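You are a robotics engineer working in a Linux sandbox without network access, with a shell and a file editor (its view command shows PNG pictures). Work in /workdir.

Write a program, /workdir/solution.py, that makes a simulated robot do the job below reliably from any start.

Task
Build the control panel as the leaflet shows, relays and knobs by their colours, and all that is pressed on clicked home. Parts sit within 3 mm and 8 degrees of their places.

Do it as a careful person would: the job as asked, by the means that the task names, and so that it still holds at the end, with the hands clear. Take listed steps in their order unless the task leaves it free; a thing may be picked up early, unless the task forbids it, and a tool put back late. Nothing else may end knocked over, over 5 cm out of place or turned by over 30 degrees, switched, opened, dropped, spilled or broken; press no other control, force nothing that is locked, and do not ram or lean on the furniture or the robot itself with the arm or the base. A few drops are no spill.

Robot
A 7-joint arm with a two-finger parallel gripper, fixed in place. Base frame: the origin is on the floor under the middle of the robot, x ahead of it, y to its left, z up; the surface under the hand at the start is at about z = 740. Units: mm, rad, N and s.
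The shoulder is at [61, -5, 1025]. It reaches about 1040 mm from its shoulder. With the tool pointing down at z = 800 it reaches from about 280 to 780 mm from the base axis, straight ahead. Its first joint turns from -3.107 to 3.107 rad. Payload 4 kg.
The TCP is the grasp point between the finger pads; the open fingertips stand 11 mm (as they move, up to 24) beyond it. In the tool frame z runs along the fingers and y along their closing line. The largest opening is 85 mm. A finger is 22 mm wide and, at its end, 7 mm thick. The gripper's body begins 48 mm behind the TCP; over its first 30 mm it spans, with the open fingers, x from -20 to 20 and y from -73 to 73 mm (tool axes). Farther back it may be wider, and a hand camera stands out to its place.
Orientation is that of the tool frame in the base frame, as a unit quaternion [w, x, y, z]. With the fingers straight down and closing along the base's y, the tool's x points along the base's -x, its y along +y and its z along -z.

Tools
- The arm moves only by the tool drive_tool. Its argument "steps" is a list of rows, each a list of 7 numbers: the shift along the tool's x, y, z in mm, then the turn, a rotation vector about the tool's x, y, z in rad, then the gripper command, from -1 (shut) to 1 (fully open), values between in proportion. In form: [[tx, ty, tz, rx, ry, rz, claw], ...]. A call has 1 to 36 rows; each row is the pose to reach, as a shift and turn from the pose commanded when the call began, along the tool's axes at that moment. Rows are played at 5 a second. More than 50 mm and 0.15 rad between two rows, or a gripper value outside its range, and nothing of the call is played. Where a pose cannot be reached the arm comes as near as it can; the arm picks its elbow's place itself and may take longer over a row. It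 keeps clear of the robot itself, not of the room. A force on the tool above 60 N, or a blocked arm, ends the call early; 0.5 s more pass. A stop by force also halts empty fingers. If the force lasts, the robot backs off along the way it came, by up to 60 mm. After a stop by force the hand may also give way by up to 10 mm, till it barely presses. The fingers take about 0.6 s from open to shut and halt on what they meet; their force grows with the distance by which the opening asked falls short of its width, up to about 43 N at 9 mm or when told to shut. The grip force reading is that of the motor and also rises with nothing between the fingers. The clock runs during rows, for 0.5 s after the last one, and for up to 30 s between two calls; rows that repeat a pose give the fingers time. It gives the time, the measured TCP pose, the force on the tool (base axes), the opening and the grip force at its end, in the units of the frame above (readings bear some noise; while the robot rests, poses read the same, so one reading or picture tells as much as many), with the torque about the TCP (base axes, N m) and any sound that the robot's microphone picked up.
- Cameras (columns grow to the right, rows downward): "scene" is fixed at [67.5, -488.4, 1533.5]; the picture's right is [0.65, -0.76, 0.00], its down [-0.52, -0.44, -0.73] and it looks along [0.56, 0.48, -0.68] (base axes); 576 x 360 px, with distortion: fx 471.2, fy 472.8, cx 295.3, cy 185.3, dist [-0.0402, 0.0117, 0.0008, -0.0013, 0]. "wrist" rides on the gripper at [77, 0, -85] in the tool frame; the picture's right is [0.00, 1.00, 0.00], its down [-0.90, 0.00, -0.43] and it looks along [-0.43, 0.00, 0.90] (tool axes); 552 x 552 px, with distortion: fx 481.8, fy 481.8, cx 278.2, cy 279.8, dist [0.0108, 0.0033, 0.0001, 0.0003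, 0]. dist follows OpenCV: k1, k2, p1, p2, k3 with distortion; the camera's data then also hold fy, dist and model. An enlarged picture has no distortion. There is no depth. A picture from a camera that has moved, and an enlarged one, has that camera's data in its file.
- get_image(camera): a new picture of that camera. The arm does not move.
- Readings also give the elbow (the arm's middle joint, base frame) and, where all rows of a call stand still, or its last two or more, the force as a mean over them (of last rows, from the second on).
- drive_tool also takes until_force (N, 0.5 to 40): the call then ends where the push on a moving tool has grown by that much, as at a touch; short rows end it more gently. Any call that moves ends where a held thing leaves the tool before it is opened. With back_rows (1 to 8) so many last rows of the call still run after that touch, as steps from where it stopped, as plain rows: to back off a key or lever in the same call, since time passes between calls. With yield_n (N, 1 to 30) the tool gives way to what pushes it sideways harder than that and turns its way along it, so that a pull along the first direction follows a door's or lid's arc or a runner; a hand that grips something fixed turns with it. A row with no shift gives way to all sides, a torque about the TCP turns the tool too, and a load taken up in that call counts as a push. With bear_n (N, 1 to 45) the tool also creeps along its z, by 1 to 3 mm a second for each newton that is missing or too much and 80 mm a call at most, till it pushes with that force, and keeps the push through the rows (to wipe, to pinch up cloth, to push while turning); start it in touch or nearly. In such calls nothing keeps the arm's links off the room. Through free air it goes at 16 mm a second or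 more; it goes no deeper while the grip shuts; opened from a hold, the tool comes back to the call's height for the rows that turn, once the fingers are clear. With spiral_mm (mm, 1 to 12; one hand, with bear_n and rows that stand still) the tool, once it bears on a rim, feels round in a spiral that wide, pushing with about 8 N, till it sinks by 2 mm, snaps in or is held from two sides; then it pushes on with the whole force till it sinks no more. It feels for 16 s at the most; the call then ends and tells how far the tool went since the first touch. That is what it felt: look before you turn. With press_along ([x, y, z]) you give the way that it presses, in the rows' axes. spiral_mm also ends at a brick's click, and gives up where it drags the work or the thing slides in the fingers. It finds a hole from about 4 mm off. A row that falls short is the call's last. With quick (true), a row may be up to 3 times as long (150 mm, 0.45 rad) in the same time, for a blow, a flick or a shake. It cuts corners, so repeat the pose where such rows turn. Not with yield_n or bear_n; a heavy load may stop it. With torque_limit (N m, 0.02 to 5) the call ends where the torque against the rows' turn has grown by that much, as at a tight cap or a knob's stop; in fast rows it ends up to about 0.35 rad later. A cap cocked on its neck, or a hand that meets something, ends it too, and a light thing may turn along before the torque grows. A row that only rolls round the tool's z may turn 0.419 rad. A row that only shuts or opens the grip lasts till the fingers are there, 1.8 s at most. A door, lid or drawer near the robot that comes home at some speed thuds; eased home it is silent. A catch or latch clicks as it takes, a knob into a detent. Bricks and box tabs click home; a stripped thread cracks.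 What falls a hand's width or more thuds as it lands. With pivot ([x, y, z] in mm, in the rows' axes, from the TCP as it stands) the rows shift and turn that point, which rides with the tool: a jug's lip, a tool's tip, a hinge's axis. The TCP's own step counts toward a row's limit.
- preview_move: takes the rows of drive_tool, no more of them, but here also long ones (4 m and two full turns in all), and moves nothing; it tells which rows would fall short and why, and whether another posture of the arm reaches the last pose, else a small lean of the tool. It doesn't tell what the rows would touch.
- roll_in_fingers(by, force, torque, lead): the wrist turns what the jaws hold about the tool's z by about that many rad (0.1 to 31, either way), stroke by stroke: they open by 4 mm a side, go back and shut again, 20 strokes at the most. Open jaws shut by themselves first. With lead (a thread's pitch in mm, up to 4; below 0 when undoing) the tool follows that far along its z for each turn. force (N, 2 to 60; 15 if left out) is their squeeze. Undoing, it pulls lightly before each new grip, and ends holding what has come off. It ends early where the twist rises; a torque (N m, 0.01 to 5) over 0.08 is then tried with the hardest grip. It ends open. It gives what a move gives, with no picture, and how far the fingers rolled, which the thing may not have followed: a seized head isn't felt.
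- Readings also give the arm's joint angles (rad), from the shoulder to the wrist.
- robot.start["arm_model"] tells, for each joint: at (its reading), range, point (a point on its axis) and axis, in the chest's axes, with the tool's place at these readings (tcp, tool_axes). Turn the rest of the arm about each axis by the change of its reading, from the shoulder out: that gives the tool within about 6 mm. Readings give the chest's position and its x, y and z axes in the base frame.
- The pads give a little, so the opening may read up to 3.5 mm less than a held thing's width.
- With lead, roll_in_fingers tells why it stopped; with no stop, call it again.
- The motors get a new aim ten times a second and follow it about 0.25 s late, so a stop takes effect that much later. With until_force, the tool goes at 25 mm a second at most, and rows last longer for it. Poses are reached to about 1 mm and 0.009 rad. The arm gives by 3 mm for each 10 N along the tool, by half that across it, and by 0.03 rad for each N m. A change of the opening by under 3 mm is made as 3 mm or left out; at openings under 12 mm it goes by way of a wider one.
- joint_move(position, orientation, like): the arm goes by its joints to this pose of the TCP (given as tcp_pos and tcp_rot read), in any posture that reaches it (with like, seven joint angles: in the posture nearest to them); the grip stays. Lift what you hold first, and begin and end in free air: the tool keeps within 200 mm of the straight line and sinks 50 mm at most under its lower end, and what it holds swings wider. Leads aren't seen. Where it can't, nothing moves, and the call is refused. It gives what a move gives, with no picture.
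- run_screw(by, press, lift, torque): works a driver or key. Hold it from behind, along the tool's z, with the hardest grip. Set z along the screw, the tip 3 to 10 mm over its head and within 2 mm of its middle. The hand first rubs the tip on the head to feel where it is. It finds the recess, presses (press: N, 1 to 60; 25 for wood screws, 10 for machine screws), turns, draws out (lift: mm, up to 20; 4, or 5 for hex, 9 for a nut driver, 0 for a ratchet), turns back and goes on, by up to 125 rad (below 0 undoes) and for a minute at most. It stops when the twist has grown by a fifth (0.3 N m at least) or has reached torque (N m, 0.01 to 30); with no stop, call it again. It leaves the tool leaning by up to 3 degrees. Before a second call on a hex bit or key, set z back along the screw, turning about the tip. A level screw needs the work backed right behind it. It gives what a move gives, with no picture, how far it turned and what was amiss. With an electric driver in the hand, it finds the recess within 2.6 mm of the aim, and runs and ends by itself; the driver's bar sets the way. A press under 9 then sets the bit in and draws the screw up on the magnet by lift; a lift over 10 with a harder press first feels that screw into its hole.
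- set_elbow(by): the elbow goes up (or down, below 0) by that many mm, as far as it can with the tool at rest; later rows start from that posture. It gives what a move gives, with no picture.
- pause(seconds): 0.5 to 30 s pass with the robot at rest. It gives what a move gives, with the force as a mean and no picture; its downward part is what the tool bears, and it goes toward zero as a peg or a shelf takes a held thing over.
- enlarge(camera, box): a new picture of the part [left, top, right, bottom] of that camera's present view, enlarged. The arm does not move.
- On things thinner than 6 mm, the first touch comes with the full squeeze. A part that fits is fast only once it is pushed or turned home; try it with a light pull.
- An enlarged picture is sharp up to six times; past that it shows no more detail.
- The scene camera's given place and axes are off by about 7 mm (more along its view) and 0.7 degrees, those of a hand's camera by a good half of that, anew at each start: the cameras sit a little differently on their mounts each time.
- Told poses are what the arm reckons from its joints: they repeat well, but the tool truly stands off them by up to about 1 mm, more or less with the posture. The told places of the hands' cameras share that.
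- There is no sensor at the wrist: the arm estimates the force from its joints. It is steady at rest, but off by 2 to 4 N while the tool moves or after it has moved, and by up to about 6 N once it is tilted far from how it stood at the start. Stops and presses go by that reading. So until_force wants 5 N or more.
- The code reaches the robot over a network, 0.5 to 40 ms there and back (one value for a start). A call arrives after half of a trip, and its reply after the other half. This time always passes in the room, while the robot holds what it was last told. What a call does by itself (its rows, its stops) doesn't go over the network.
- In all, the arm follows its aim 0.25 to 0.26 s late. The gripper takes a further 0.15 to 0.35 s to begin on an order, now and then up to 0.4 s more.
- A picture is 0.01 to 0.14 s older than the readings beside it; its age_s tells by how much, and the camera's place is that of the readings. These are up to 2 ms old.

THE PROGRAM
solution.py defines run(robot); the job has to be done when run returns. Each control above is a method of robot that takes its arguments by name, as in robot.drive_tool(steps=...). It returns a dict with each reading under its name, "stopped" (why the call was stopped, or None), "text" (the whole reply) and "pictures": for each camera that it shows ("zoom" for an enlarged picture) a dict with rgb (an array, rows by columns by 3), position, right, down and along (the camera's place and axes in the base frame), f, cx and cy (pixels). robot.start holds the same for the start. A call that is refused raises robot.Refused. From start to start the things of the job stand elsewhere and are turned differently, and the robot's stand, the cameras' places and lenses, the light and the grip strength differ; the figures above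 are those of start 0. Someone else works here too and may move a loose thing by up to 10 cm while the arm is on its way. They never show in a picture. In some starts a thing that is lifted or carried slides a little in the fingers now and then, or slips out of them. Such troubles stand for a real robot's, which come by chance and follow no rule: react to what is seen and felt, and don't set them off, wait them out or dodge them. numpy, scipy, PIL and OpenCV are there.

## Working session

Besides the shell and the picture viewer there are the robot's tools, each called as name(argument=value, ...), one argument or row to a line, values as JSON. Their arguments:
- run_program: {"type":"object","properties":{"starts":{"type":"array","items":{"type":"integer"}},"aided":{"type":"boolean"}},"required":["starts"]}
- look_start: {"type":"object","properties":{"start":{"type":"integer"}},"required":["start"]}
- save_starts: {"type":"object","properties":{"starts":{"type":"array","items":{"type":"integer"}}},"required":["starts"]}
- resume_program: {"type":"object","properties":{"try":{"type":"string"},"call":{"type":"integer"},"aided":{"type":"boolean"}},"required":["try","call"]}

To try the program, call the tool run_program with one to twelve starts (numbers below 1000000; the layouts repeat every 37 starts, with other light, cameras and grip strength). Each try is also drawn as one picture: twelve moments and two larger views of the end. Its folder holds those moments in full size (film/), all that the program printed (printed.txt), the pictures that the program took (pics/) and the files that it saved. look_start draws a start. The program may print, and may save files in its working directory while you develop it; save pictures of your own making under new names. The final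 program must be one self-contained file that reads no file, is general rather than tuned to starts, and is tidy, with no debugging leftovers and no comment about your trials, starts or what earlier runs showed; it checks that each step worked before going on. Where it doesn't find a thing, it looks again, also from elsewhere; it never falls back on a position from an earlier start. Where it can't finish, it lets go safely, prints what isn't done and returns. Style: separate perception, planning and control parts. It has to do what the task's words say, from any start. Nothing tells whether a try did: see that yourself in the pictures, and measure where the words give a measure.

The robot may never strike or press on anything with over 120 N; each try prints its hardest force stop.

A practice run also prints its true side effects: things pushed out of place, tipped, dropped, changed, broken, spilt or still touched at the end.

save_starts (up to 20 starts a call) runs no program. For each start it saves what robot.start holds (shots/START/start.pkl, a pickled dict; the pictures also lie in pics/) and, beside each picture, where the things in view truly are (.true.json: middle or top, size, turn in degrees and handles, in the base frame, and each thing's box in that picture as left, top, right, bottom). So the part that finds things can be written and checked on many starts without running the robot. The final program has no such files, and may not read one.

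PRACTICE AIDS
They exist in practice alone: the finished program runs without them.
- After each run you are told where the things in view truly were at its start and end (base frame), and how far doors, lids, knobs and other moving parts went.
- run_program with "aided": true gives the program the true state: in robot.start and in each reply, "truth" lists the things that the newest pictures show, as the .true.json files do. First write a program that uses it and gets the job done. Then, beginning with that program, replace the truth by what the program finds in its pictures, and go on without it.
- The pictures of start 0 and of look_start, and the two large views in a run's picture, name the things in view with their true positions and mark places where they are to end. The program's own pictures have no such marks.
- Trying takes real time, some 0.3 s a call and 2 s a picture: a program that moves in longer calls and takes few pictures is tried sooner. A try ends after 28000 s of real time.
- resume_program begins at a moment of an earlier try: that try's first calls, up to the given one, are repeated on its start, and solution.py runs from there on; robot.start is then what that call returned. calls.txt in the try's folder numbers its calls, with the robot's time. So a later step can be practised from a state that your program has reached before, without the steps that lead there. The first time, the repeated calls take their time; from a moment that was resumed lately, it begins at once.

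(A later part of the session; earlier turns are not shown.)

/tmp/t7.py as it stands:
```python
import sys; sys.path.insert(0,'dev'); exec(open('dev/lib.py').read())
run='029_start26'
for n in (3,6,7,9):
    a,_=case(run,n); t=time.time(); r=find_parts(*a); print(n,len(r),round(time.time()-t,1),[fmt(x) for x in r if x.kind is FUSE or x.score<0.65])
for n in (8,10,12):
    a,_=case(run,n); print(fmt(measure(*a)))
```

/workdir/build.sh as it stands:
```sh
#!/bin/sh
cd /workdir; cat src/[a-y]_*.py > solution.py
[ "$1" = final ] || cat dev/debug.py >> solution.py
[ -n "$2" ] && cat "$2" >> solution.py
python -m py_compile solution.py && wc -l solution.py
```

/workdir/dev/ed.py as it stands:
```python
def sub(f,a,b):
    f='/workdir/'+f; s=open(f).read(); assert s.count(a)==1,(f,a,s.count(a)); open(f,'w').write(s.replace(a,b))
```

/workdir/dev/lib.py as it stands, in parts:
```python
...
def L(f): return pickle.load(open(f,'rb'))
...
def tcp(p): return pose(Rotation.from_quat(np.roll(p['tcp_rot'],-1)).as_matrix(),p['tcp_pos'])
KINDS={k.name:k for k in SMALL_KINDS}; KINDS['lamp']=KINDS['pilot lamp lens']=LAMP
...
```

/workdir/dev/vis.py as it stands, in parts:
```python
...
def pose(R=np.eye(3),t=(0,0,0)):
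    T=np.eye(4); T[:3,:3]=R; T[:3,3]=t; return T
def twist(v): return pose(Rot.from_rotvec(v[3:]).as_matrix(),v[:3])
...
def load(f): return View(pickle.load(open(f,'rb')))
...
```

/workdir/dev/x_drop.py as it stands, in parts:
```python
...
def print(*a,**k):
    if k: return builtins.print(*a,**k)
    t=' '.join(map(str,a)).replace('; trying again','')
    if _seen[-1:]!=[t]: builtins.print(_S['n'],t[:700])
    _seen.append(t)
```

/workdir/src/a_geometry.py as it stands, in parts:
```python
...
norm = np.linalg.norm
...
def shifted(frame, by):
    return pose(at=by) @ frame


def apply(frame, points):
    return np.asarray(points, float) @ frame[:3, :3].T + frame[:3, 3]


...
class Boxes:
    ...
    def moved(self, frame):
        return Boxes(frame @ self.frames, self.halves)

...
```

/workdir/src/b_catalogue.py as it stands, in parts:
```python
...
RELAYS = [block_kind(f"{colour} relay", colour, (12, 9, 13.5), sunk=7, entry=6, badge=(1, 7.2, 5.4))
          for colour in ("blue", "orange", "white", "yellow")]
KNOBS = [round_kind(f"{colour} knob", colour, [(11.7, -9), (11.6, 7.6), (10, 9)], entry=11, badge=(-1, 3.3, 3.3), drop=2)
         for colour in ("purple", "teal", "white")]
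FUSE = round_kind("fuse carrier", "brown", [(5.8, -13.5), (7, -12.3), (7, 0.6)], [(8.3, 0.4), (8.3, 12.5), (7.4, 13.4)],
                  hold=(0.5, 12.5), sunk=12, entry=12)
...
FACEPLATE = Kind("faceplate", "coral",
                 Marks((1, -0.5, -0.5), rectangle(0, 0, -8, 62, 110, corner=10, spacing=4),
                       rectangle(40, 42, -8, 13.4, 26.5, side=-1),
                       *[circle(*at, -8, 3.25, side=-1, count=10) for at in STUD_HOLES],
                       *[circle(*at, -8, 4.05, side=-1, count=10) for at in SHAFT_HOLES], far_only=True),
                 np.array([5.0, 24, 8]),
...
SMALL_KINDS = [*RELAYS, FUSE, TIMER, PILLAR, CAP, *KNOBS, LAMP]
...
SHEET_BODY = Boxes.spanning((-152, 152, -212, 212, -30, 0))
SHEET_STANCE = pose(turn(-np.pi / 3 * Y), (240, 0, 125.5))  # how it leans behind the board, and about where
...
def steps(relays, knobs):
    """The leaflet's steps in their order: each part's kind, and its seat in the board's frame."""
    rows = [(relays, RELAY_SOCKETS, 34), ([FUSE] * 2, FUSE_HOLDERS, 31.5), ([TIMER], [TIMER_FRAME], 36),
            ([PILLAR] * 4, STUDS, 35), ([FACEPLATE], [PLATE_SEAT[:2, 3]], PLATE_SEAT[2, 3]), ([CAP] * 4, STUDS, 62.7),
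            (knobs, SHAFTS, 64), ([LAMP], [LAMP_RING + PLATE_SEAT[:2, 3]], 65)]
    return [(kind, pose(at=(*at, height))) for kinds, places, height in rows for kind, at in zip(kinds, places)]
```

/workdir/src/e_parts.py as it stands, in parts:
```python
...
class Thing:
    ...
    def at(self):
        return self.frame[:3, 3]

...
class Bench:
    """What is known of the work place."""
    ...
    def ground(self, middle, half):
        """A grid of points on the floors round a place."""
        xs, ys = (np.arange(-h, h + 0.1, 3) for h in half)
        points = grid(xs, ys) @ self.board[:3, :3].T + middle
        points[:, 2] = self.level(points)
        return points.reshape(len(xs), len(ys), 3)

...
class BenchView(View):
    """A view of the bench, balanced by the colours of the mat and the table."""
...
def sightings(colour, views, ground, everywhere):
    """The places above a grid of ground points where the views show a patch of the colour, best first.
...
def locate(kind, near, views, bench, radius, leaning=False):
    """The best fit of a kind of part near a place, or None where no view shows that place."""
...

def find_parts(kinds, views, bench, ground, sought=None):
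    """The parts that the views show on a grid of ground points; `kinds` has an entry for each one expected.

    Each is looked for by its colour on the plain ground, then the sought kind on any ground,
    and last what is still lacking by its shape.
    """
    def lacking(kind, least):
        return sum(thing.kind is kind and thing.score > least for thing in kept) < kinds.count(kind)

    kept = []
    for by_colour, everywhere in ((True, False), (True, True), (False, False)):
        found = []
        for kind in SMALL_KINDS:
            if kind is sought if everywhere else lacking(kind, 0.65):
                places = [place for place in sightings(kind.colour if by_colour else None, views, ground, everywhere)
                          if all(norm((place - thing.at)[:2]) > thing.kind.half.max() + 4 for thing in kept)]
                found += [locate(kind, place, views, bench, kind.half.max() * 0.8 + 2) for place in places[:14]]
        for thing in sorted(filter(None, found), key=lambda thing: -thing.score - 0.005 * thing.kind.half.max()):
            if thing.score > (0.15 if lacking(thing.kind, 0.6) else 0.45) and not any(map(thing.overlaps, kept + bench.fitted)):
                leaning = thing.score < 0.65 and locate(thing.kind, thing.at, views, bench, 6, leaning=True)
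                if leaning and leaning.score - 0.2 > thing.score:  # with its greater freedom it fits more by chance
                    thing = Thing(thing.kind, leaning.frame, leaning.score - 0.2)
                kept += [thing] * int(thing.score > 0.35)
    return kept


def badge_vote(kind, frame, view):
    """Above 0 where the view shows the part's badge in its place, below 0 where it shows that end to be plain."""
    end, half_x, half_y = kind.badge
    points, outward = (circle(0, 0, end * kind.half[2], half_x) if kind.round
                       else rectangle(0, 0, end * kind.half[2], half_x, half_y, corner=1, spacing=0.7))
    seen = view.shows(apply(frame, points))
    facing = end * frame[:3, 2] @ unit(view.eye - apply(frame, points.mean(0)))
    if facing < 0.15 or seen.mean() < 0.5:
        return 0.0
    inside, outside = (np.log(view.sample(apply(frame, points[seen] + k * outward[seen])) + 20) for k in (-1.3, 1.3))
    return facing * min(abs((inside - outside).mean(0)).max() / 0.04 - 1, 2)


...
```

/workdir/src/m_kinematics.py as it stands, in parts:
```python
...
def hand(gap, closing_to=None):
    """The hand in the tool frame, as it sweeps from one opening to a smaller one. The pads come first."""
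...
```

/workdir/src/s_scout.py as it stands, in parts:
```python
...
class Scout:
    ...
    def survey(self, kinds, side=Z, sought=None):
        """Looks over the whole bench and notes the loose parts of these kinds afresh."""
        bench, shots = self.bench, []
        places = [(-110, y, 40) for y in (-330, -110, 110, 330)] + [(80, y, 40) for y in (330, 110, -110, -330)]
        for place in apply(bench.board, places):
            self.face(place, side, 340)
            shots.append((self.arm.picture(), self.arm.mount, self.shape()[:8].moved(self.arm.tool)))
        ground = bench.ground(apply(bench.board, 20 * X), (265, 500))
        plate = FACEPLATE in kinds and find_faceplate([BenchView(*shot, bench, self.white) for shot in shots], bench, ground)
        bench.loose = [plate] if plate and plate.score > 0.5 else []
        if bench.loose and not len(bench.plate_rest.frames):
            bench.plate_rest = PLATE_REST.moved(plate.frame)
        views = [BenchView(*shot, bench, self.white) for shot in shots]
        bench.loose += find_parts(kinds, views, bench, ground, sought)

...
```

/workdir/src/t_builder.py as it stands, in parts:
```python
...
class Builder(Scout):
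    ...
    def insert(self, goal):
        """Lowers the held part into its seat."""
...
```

```bash
cd /workdir && cat > /tmp/e9.py <<'EOF'
import sys,re; sys.path.insert(0,'dev')
from ed import sub
s=open('src/e_parts.py').read()
a=s.index('def find_parts('); b=s.index('def badge_vote(')
s=s[:a]+'''def find_parts(kinds, views, bench, ground, sought=None):
    """The parts that the views show on a grid of ground points; `kinds` has an entry for each one expected.

    All are looked for by their colour on the plain ground, the sought kind on any ground, fuses also by shape alone.
    """
    found, kept = [], []
    searches = [(kind, kind.colour, False) for kind in SMALL_KINDS] + [(FUSE, None, False)]
    for kind, colour, everywhere in searches + ([(sought, sought.colour, True)] if sought else []):
        if kind in kinds:
            sure = [thing for thing in found if thing.score > 0.8]
            places = [place for place in sightings(colour, views, ground, everywhere)
                      if all(norm((place - thing.at)[:2]) > thing.kind.half.max() + 3 for thing in sure)]
            found += filter(None, (locate(kind, place, views, bench, kind.half.max() * 0.8 + 2) for place in places[:14]))
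    for thing in sorted(found, key=lambda thing: -thing.score - 0.005 * thing.kind.half.max()):
        lacking = sum(other.kind is thing.kind and other.score > 0.65 for other in kept) < kinds.count(thing.kind)
        if thing.score > (0.15 if lacking else 0.45) and not any(map(thing.overlaps, kept + bench.fitted)):
            leaning = thing.score < 0.65 and locate(thing.kind, thing.at, views, bench, 6, leaning=True)
            if leaning and leaning.score - 0.2 > thing.score:  # with its greater freedom it fits more by chance
                thing = Thing(thing.kind, leaning.frame, leaning.score - 0.2)
            kept.append(thing)
    return [thing for thing in kept if thing.score > 0.35]


'''+s[b:]
open('src/e_parts.py','w').write(s)
sub('src/s_scout.py','bench.ground(apply(bench.board, 20 * X), (265, 500))','bench.ground(apply(bench.board, (22, -20, 0)), (258, 486))')
EOF
python /tmp/e9.py; python /tmp/t7.py; cat > dev/t_survey.py <<'EOF'
import sys,time; sys.path.insert(0,'dev'); exec(open('dev/lib.py').read())
res=L('dev/fits.pkl'); allk=[k for k,_ in steps(RELAYS,KNOBS)]
for s in sys.argv[1:]:
    d=f'runs/008_start{s}'; c=np.load(d+'/cal.npy'); M=twist(c[:6]); B=twist(c[6:12]*[1,1,1,0,0,1])
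    b=Bench(B); b.leaflet=SHEET_BODY.moved(B@shifted(SHEET_STANCE,(2-12*(s=='5'),-20*(s=='5'),0))); b.loose=[Thing(FACEPLATE,B@pose(at=(60,272,21)))]
    V=[BenchView(p,M,hand(p['gap'])[:8].moved(tcp(p)),b,np.full(3,130.)) for p in map(L,sorted(glob.glob(d+'/sur*.pkl')))]
    t1=time.time(); th=find_parts(allk,V,b,b.ground(apply(B,(22,-20,0)),(258,486)))
    tr=[r for r in res if r[0].endswith('start'+s)]; ok=[]; ex=[]
    for t in th:
        m=[r for r in tr if KINDS.get(r[1]['name']) is t.kind and norm(r[2][:3,3]-t.at)<6]
        if m: ok.append(round(float(t.score),2)); tr=[r for r in tr if r is not m[0]]
        else: ex.append(f'{t.kind.name}{t.at.round()}{t.score:.2f}')
    print(s,round(time.time()-t1,1),len(th),sorted(ok)[:4],'extra',ex,'missed',[(r[1]['name'],r[1]['centre']) for r in tr])
EOF
python dev/t_survey.py 0 3 5 6 11
```

```text
3 19 13.7 ['<fuse carrier [549.9 -36.2 763.5] z[-0. -0. -1.] 0.75>', '<fuse carrier [766.2 642.  748.4] z[ 0.07 -1.   -0.  ] 0.65>', '<fuse carrier [730.9 172.7 748.4] z[ 0.97 -0.24 -0.  ] 0.63>', '<spacer pillar [400.7 494.3 757.6] z[ 0.01 -1.   -0.  ] 0.51>', '<white knob [399.1 534.  758.4] z[-0.99  0.01  0.16] 0.56>', '<fuse carrier [ 412.3 -319.3  748.4] z[ 1.   -0.08  0.  ] 0.50>']
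6 18 16.3 ['<fuse carrier [549.6 -36.  763.5] z[ 0. -0. -1.] 0.76>', '<lamp lens [673.9  53.  757.6] z[-0.1   0.99 -0.  ] 0.60>', '<spacer pillar [398.8 494.2 757.6] z[0. 1. 0.] 0.57>', '<fuse carrier [629.8  52.5 781.5] z[-0. -0. -1.] 0.44>', '<fuse carrier [731.5 172.9 748.4] z[ 0.98 -0.22  0.  ] 0.42>', '<fuse carrier [806.6 638.6 748.4] z[0.85 0.53 0.  ] 0.36>']
7 1 0.3 ['<fuse carrier [549.4 -36.2 763.5] z[ 0. -0. -1.] 0.88>']
9 1 0.4 ['<fuse carrier [549.4 -36.2 763.5] z[ 0. -0. -1.] 0.91>']
<fuse carrier [549.4 -36.2 763.5] z[ 0. -0. -1.] 0.88>
<fuse carrier [549.4 -36.2 763.5] z[ 0. -0. -1.] 0.91>
<fuse carrier [549.4 -36.2 763.5] z[ 0. -0. -1.] 0.91>
0 18.5 21 [0.6, 0.63, 0.65, 0.73] extra ['purple knob[ 576. -222.  759.]0.90', 'teal knob[ 571. -175.  759.]0.83', 'lamp lens[ 761. -324.  758.]0.66', 'white knob[ 576. -282.  759.]0.64', 'spacer pillar[449. 344. 758.]0.52', 'white relay[446. 381. 762.]0.46'] missed []
3 18.3 21 [0.61, 0.64, 0.7, 0.71] extra ['purple knob[ 535. -233.  759.]0.91', 'teal knob[ 554. -179.  759.]0.88', 'white knob[ 538. -281.  759.]0.69', 'lamp lens[ 421. -217.  747.]0.62', 'white knob[447. 341. 762.]0.56', 'yellow relay[ 612. -347.  753.]0.75', 'white relay[447. 383. 762.]0.53'] missed [('yellow relay', [614.0, -348.0, 759.0])]
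5 16.3 20 [0.63, 0.65, 0.71, 0.74] extra ['purple knob[ 545. -118.  759.]0.91', 'teal knob[505.  10. 759.]0.77', 'white knob[ 634. -173.  759.]0.75', 'lamp lens[ 743. -283.  758.]0.74', 'spacer pillar[450. 445. 758.]0.58'] missed []
6 17.2 21 [0.66, 0.68, 0.71, 0.74] extra ['lamp lens[397. -90. 758.]0.71', 'white knob[398. 340. 762.]0.54', 'white knob[398. 370. 762.]0.52'] missed []
11 18.4 21 [0.65, 0.7, 0.71, 0.72] extra ['purple knob[ 387. -147.  759.]0.92', 'teal knob[365. -77. 759.]0.75', 'white knob[ 366. -203.  759.]0.71', 'lamp lens[290. -63. 758.]0.71', 'spacer pillar[300. 395. 758.]0.61', 'spacer pillar[299. 429. 758.]0.50'] missed []
```

```bash
cd /workdir && ./build.sh && wc -l src/*.py solution.py && ls runs | tail -30
```

```text
1690 solution.py
   241 src/a_geometry.py
   122 src/b_catalogue.py
   168 src/c_vision.py
    76 src/d_scene.py
   255 src/e_parts.py
    72 src/m_kinematics.py
   235 src/n_planner.py
    96 src/r_arm.py
   160 src/s_scout.py
   188 src/t_builder.py
  1690 solution.py
  3303 total
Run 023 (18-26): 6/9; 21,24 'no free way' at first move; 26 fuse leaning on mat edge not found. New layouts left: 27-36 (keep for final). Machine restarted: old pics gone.
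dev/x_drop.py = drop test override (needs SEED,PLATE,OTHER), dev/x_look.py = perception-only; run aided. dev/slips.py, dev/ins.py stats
Run 027 (drop test 21,26,24): drops ON the chassis often unrecoverable (cannot be gripped / not found), faceplate dropped on studs not found. Working on that.
debug layer now saves imgs*.pkl (lib.image(run,name)); dev/x_resume.py = patch for resumed runs
019_start4
019_start6
019_start8
019_start9
020_start5
021_start5
022_start12
022_start13
022_start14
022_start15
022_start16
022_start17
022_start3
022_start8
023_start18
023_start19
023_start20
023_start21
023_start22
023_start23
023_start24
023_start25
023_start26
025_start21
025_start26
027_start21
027_start24
027_start26
028_start26
029_start26
```

```bash
cd /workdir && cat src/a_geometry.py src/b_catalogue.py
```

```text
"""Builds the control panel that the leaflet shows.

The file has five parts: geometry, the catalogue of the kit, perception, planning and control.
Lengths are in mm, angles in rad and forces in N. A pose is a 4 x 4 matrix.
"""
import itertools
import re
from dataclasses import dataclass

import cv2
import numpy as np
from scipy.optimize import least_squares
from scipy.spatial import ConvexHull, cKDTree
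from scipy.spatial.transform import Rotation

# ======================================================================================
# Geometry
# ======================================================================================

X, Y, Z = np.eye(3)
CORNERS = np.array(list(itertools.product((-1.0, 1.0), repeat=3)))
FLIP = np.diag([1.0, -1.0, -1.0, 1.0])
inv = np.linalg.inv
norm = np.linalg.norm


class Trouble(Exception):
    """A step did not go as it should."""


class Missing(Exception):
    """A part is nowhere to be seen."""


def unit(v):
    return v / norm(v, axis=-1, keepdims=True)


def turn(vector):
    """The rotation matrix of a rotation vector."""
    return Rotation.from_rotvec(vector).as_matrix()


def turn_of(matrix):
    """The rotation vector of a rotation matrix or of a pose."""
    return Rotation.from_matrix(matrix[..., :3, :3]).as_rotvec()


def swing(a, b):
    """The shortest rotation that takes the direction a to the direction b."""
    axis = np.cross(a + 1e-9 * np.array([1, 2, 3]), b)
    return turn(unit(axis) * np.arctan2(norm(axis), a @ b))


def pose(rotation=np.eye(3), at=(0, 0, 0)):
    rotation, at = np.asarray(rotation), np.asarray(at, float)
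    result = np.zeros(np.broadcast_shapes(rotation.shape[:-2], at.shape[:-1]) + (4, 4))
    result[..., :3, :3], result[..., :3, 3], result[..., 3, 3] = rotation, at, 1
    return result


def twist(six):
    """The pose of a shift followed by a rotation vector."""
    return pose(turn(six[3:]), six[:3])


def shifted(frame, by):
    return pose(at=by) @ frame


def apply(frame, points):
    return np.asarray(points, float) @ frame[:3, :3].T + frame[:3, 3]


def between(start, end, shift=45.0, angle=0.135):
    """Evenly spaced poses on the straight way from one pose to another, without the first."""
    way, rotation = end[:3, 3] - start[:3, 3], turn_of(end @ inv(start))
    count = int(max(norm(way) / shift, norm(rotation) / angle)) + 1
    shares = np.arange(1, count + 1)[:, None] / count
    return pose(turn(shares * rotation) @ start[:3, :3], start[:3, 3] + shares * way)


def heading(angle):
    return np.stack([np.cos(angle), np.sin(angle), np.zeros_like(angle)], -1)


def angles(count, span=2 * np.pi):
    return np.arange(count) * span / count


def grid(xs, ys, zs=(0.0,)):
    return np.stack(np.meshgrid(xs, ys, zs, indexing="ij"), -1).reshape(-1, 3).astype(float)


class Boxes:
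    """A set of oriented boxes."""

    def __init__(self, frames=(), halves=()):
        self.frames = np.array(frames, float).reshape(-1, 4, 4)
        self.halves = np.array(halves, float).reshape(-1, 3)

    @classmethod
    def spanning(cls, *spans):
        """Upright boxes, each given as (x0, x1, y0, y1, z0, z1)."""
        spans = np.array(spans, float).reshape(-1, 3, 2)
        return cls(pose(at=spans.mean(2)), abs(spans[..., 1] - spans[..., 0]) / 2)

    def __add__(self, other):
        return Boxes(np.concatenate([self.frames, other.frames]), np.concatenate([self.halves, other.halves]))

    def __getitem__(self, which):
        return Boxes(self.frames[which], self.halves[which])

    def moved(self, frame):
        return Boxes(frame @ self.frames, self.halves)

    def grown(self, by):
        return Boxes(self.frames, self.halves + by)

    def corners(self):
        return (CORNERS * self.halves[:, None]) @ self.frames[:, :3, :3].swapaxes(1, 2) + self.frames[:, None, :3, 3]

    def clearance(self, frames, others, enough=25.0):
        """For each of the frames and each box moved by it: its gap to the others, up to `enough`."""
        mine = frames[:, None] @ self.frames
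        gaps = np.full(mine.shape[:2], float(enough))
        radii = norm(self.halves, axis=1)
        for frame, half in zip(others.frames, others.halves):
            middles = (mine[..., :3, 3] - frame[:3, 3]) @ frame[:3, :3]
            near = np.nonzero(norm(np.maximum(abs(middles) - half, 0), axis=-1) - radii < gaps)
            if len(near[0]):
                axes = mine[near][:, :3, :3].swapaxes(1, 2) @ frame[:3, :3]
                gaps[near] = np.minimum(gaps[near], separation(middles[near], axes, self.halves[near[1]], half))
        return gaps

    def hide(self, points, eye):
        """Which of the points the boxes hide from the eye."""
        hidden = np.zeros(len(points), bool)
        for frame, half in zip(self.frames, self.halves[..., None]):
            start = frame[:3, :3].T @ (eye - frame[:3, 3])[:, None]
            along = frame[:3, :3].T @ (points - eye).T + 1e-9
            a, b = (half - start) / along, (-half - start) / along
            hidden |= np.minimum(a, b).max(0).clip(0) < np.maximum(a, b).min(0).clip(None, 1)
        return hidden


def separation(middles, axes, halves, half):
    """The gap between oriented boxes and an upright box at the origin, by separating axes."""
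    own = np.broadcast_to(np.eye(3), axes.shape)
    crossed = np.cross(axes[:, :, None], own[:, None]).reshape(-1, 9, 3)
    tests = unit(np.concatenate([own, axes, crossed], 1) + 1e-9)
    reach = (abs(tests @ axes.swapaxes(1, 2)) * halves[:, None]).sum(2) + abs(tests) @ half
    return (abs((tests * middles[:, None]).sum(2)) - reach).max(1)


class Solid:
    """A union of convex pieces, with sample points along its edges."""

    mix = None

    def __init__(self, *pieces, spacing=1.6, symmetric=True):
        self.vertices, self.symmetric = np.vstack(pieces), symmetric
        self.faces, samples = [], []
        for vertices in pieces:
            hull = ConvexHull(vertices)
            self.faces.append(np.unique(hull.equations.round(5), axis=0))
            for face, k in np.ndindex(hull.neighbors.shape):
                other = hull.neighbors[face, k]
                first, second = hull.equations[[face, other], :3]
                if other > face and first @ second < 0.9995:
                    a, b = vertices[np.delete(hull.simplices[face], k)]
                    count = round(norm(b - a) / spacing + 0.05)
                    samples += [(a + (b - a) * (i + 0.5) / count, unit(b - a), first, second) for i in range(count)]
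        self.points, self.tangents, self.first, self.second = np.array(samples).swapaxes(0, 1)
        self.outward = unit(self.first + self.second)
        self.sharp = (self.first * self.second).sum(1) < 0.95

    @classmethod
    def block(cls, half, bevel):
        vertices = np.vstack([CORNERS * (np.array(half) - bevel * (1 - axis)) for axis in np.eye(3)])
        return cls(vertices, spacing=2.0, symmetric=False)

    @classmethod
    def turned(cls, *profiles):
        """A solid of revolution; each convex piece is a list of (radius, height)."""
        return cls(*[np.vstack([r * heading(angles(28)) + z * Z for r, z in profile]) for profile in profiles])

    def crossings(self, points, eye):
        """Whether the sight line through each point meets the solid before it, and anywhere."""
        before, anywhere = np.zeros((2, len(points)), bool)
        for faces in self.faces:
            slope = (eye - points) @ faces[:, :3].T + 1e-9
            at = -(points @ faces[:, :3].T + faces[:, 3]) / slope
            enter, leave = np.where(slope < 0, at, -np.inf).max(1), np.where(slope > 0, at, np.inf).min(1)
            anywhere |= enter < leave
            before |= (enter < leave) & (leave > 0)
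        return before, anywhere

    def edges(self, eye):
        """The edge points that the eye sees: places, tangents, outward normals, and which are outline."""
        sight = eye - self.points
        first, second = (self.first * sight).sum(1) > 0, (self.second * sight).sum(1) > 0
        seen = np.flatnonzero((first != second) | (first & self.sharp))
        outline = (first != second)[seen]
        if len(self.faces) > 1:
            hidden, backed = self.crossings(self.points[seen] + 0.1 * self.outward[seen], eye)
            seen, outline = seen[~hidden], (outline & ~backed)[~hidden]
        return self.points[seen], self.tangents[seen], self.outward[seen], outline


class Marks:
    """Edges of level faces that stand out in one mix of the colour channels."""

    symmetric = False

    def __init__(self, mix, *loops, far_only=False):
        self.mix, self.far_only = np.array(mix, np.float32), far_only
        self.points, self.outward = np.concatenate(loops, 1)
        self.tangents = np.cross(Z, self.outward)

    def edges(self, eye):
        facing = (self.outward * unit(eye - self.points)).sum(1)
        seen = facing < (0.03 if self.far_only else 1)
        return self.points[seen], self.tangents[seen], self.outward[seen], np.ones(seen.sum(), bool)


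def circle(x, y, z, radius, side=1, count=24):
    """Points and normals of a level circle; `side` is -1 round a hole."""
    normals = heading(angles(count))
    return np.array([radius * normals + [x, y, z], side * normals])


def rectangle(x, y, z, half_x, half_y, side=1, corner=2.5, spacing=3.0):
    """Points and normals of a level rectangle without its corners; `side` is -1 round a hole."""
    samples = []
    for normal, out, along, half in ((X, half_x, Y, half_y), (Y, half_y, X, half_x)):
        for sign, s in itertools.product((1, -1), np.linspace(corner - half, half - corner, int(2 * half / spacing))):
            samples.append((sign * out * normal + s * along + [x, y, z], side * sign * normal))
    return np.array(samples).swapaxes(0, 1)



# ======================================================================================
# Catalogue of the kit
# A part's frame lies in its middle, with its axes as they are once it is fitted.
# The board is fixed on the mat; its frame lies under its middle, with x toward the leaflet.
# ======================================================================================

# Each colour, with the table's grey as 1: matt, in glare, and the deepest shade that counts.
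COLOURS = {
    "orange": ((1.45, 0.75, 0.25), (1.65, 1.15, 0.85), 0.4),
    "yellow": ((1.5, 1.25, 0.3), (1.7, 1.5, 0.95), 0.3),
    "blue": ((0.32, 0.58, 1.07), (0.83, 0.95, 1.32), 0.3),
    "white": ((1.5, 1.47, 1.44), (1.65, 1.68, 1.68), 0.7),
    "teal": ((0.27, 0.8, 0.83), (0.65, 1.0, 1.02), 0.3),
    "purple": ((0.62, 0.38, 0.88), (0.95, 0.75, 1.12), 0.3),
    "red": ((1.1, 0.22, 0.2), (1.25, 0.5, 0.48), 0.3),
    "brown": ((0.7, 0.47, 0.32), (0.95, 0.79, 0.71), 0.3),
    "black": ((0.27, 0.28, 0.3), (0.62, 0.6, 0.6), 0.2),
    "cream": ((1.45, 1.38, 1.18), (1.6, 1.54, 1.38), 0.45),
    "coral": ((1.5, 0.68, 0.52), (1.65, 1.1, 1.0), 0.6),
    "wood": ((0.85, 0.66, 0.46), (1.0, 0.9, 0.8), 0.4),
    "mat": ((0.84, 0.99, 1.15), (0.92, 1.05, 1.2), 0.45),
    "table": ((1.0, 1.0, 1.0), (1.08, 1.08, 1.06), 0.65),
}


@dataclass(frozen=True, eq=False)
class Kind:
    name: str
    colour: str
    model: object
    half: np.ndarray            # half the extent of what the fingers take
    body: Boxes
    round: bool = True
    hold: tuple = None          # the heights between which the pads bear on it, if not all of it
    sunk: float = 0.0           # how deep it stands in its socket
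    entry: float = 8.0          # how far above its seat it first meets the socket or stud
    tight: bool = False         # whether it has to be pushed all the way in
    drop: float = 0.0           # from how high it may be let go of, where it is too short for the fingers
    clicks: bool = True
    reversible: bool = False    # whether it fits either way up
    badge: tuple = None         # what tells its ends apart: on which end (1 or -1), and its half size


def posts(places, half_x, half_y, top, foot=0):
    return Boxes.spanning(*[(x - half_x, x + half_x, y - half_y, y + half_y, foot, top) for x, y in places])


def block_kind(name, colour, half, **details):
    return Kind(name, colour, Solid.block(half, 0.8), np.array(half, float), Boxes(np.eye(4), half), False, **details)


def round_kind(name, colour, *profiles, **details):
    radius, height = abs(np.vstack(profiles)).max(0)
    body = Boxes(pose(turn(np.outer(angles(3, np.pi), Z))), [(0.97 * radius, 0.45 * radius, height)] * 3)
    return Kind(name, colour, Solid.turned(*profiles), np.array([radius, radius, height]), body, **details)


RELAYS = [block_kind(f"{colour} relay", colour, (12, 9, 13.5), sunk=7, entry=6, badge=(1, 7.2, 5.4))
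          for colour in ("blue", "orange", "white", "yellow")]
KNOBS = [round_kind(f"{colour} knob", colour, [(11.7, -9), (11.6, 7.6), (10, 9)], entry=11, badge=(-1, 3.3, 3.3), drop=2)
         for colour in ("purple", "teal", "white")]
FUSE = round_kind("fuse carrier", "brown", [(5.8, -13.5), (7, -12.3), (7, 0.6)], [(8.3, 0.4), (8.3, 12.5), (7.4, 13.4)],
                  hold=(0.5, 12.5), sunk=12, entry=12)
TIMER = block_kind("timer module", "black", (12, 25, 18), sunk=12, tight=True, badge=(1, 1.5, 14))
PILLAR = round_kind("spacer pillar", "cream", [(7.5, -16.9), (7.5, 16.9)], sunk=10, entry=47,
                    clicks=False, reversible=True)
CAP = round_kind("retaining cap", "black", [(8, -7.5), (8, 5.5), (5.6, 7.5)], hold=(-7.5, 5.5), entry=10,
                 badge=(-1, 3.3, 3.3), drop=2)
LAMP = round_kind("lamp lens", "red", [(4.5, -10), (6, -8.5), (6, -2.3)], [(7.5, -2.5), (7.5, 6.6), (5.4, 9.7)],
                  hold=(-2.5, 6.6), sunk=7, entry=7)

# The faceplate's frame lies in the middle of its handle.
STUD_HOLES = [(x, y) for x in (48, -48) for y in (96, -96)]
SHAFT_HOLES = [(-42, y) for y in (55, 0, -55)]  # from left to right
LAMP_RING = (0, -96)
FACEPLATE = Kind("faceplate", "coral",
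                 Marks((1, -0.5, -0.5), rectangle(0, 0, -8, 62, 110, corner=10, spacing=4),
                       rectangle(40, 42, -8, 13.4, 26.5, side=-1),
                       *[circle(*at, -8, 3.25, side=-1, count=10) for at in STUD_HOLES],
                       *[circle(*at, -8, 4.05, side=-1, count=10) for at in SHAFT_HOLES], far_only=True),
                 np.array([5.0, 24, 8]),
                 posts([(0, 0)], 62, 110, -8, -11) + posts([LAMP_RING], 8, 8, -1, -8) + posts([(0, 0)], 5, 24, 8, -8),
                 round=False, entry=15, clicks=False)
PLATE_REST = posts([(0, 65), (0, -65)], 41, 5, -11, -21)  # the strips that it lies on at first
SMALL_KINDS = [*RELAYS, FUSE, TIMER, PILLAR, CAP, *KNOBS, LAMP]

PLATE_SEAT = pose(at=(-2, 0, 63))
STUDS, SHAFTS = (np.array(holes) + PLATE_SEAT[:2, 3] for holes in (STUD_HOLES, SHAFT_HOLES))
RELAY_SOCKETS = [(-6, y) for y in (66, 22, -22, -66)]  # from left to right
FUSE_HOLDERS = [(40, -28), (40, -64)]
TIMER_FRAME = (38, 42)
BOARD = Marks((0.6, 0.1, 0.3),
              rectangle(0.9, 0, 12.9, 62, 113, side=-1, corner=6, spacing=5),
              *[rectangle(*at, 26, 15.6, 12.6) for at in RELAY_SOCKETS],
              *[rectangle(*at, 26, 13.55, 10.55, side=-1) for at in RELAY_SOCKETS],
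              *[circle(*at, 26.8, 8.1) for at in SHAFTS])
BOARD_SLABS = posts([(0, 0)], 63, 113, 14) + posts([(0, 0)], 57, 107, 18)
BOARD_FITTINGS = (posts(STUDS, 3, 3, 65) + posts(SHAFTS, 3, 3, 67) + posts(SHAFTS, 7.5, 7.5, 27)
                  + posts(RELAY_SOCKETS, 15.6, 12.6, 26) + posts(FUSE_HOLDERS, 9.5, 9.5, 30)
                  + posts([TIMER_FRAME], 15.5, 28.5, 26))
MAT_HEIGHT = 750.0  # roughly; the pictures tell it exactly
MAT = Boxes.spanning((-195, 132, -398, 398, -10, 0))
TABLE = Boxes.spanning((-235, 400, -470, 470, -60, -10))
NEXT_TABLE = Boxes.spanning((-500, 400, -1200, -470, -60, -10))
KEEP_OUT = Boxes.spanning((350, 600, -1200, 1200, -10, 900), (-500, 400, -1200, -680, -10, 320))

# The leaflet's frame lies in the middle of the sheet, with x up the page and y to the left.
SHEET = Marks((0.3, 0.5, 0.2), rectangle(0, 0, 0, 150, 210, spacing=8), rectangle(-105, -126.2, 0, 34.5, 60.2, side=-1))
SHEET_BODY = Boxes.spanning((-152, 152, -212, 212, -30, 0))
SHEET_STANCE = pose(turn(-np.pi / 3 * Y), (240, 0, 125.5))  # how it leans behind the board, and about where
DRAWN_RELAYS = [(80, 73, 0), (76, 59, 0), (72, 44.5, 0), (67.5, 30, 0)]
DRAWN_KNOBS = [(-10, -127.5, 0), (-14.5, -146, 0), (-19, -164, 0)]


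def steps(relays, knobs):
    """The leaflet's steps in their order: each part's kind, and its seat in the board's frame."""
    rows = [(relays, RELAY_SOCKETS, 34), ([FUSE] * 2, FUSE_HOLDERS, 31.5), ([TIMER], [TIMER_FRAME], 36),
            ([PILLAR] * 4, STUDS, 35), ([FACEPLATE], [PLATE_SEAT[:2, 3]], PLATE_SEAT[2, 3]), ([CAP] * 4, STUDS, 62.7),
            (knobs, SHAFTS, 64), ([LAMP], [LAMP_RING + PLATE_SEAT[:2, 3]], 65)]
    return [(kind, pose(at=(*at, height))) for kinds, places, height in rows for kind, at in zip(kinds, places)]
```

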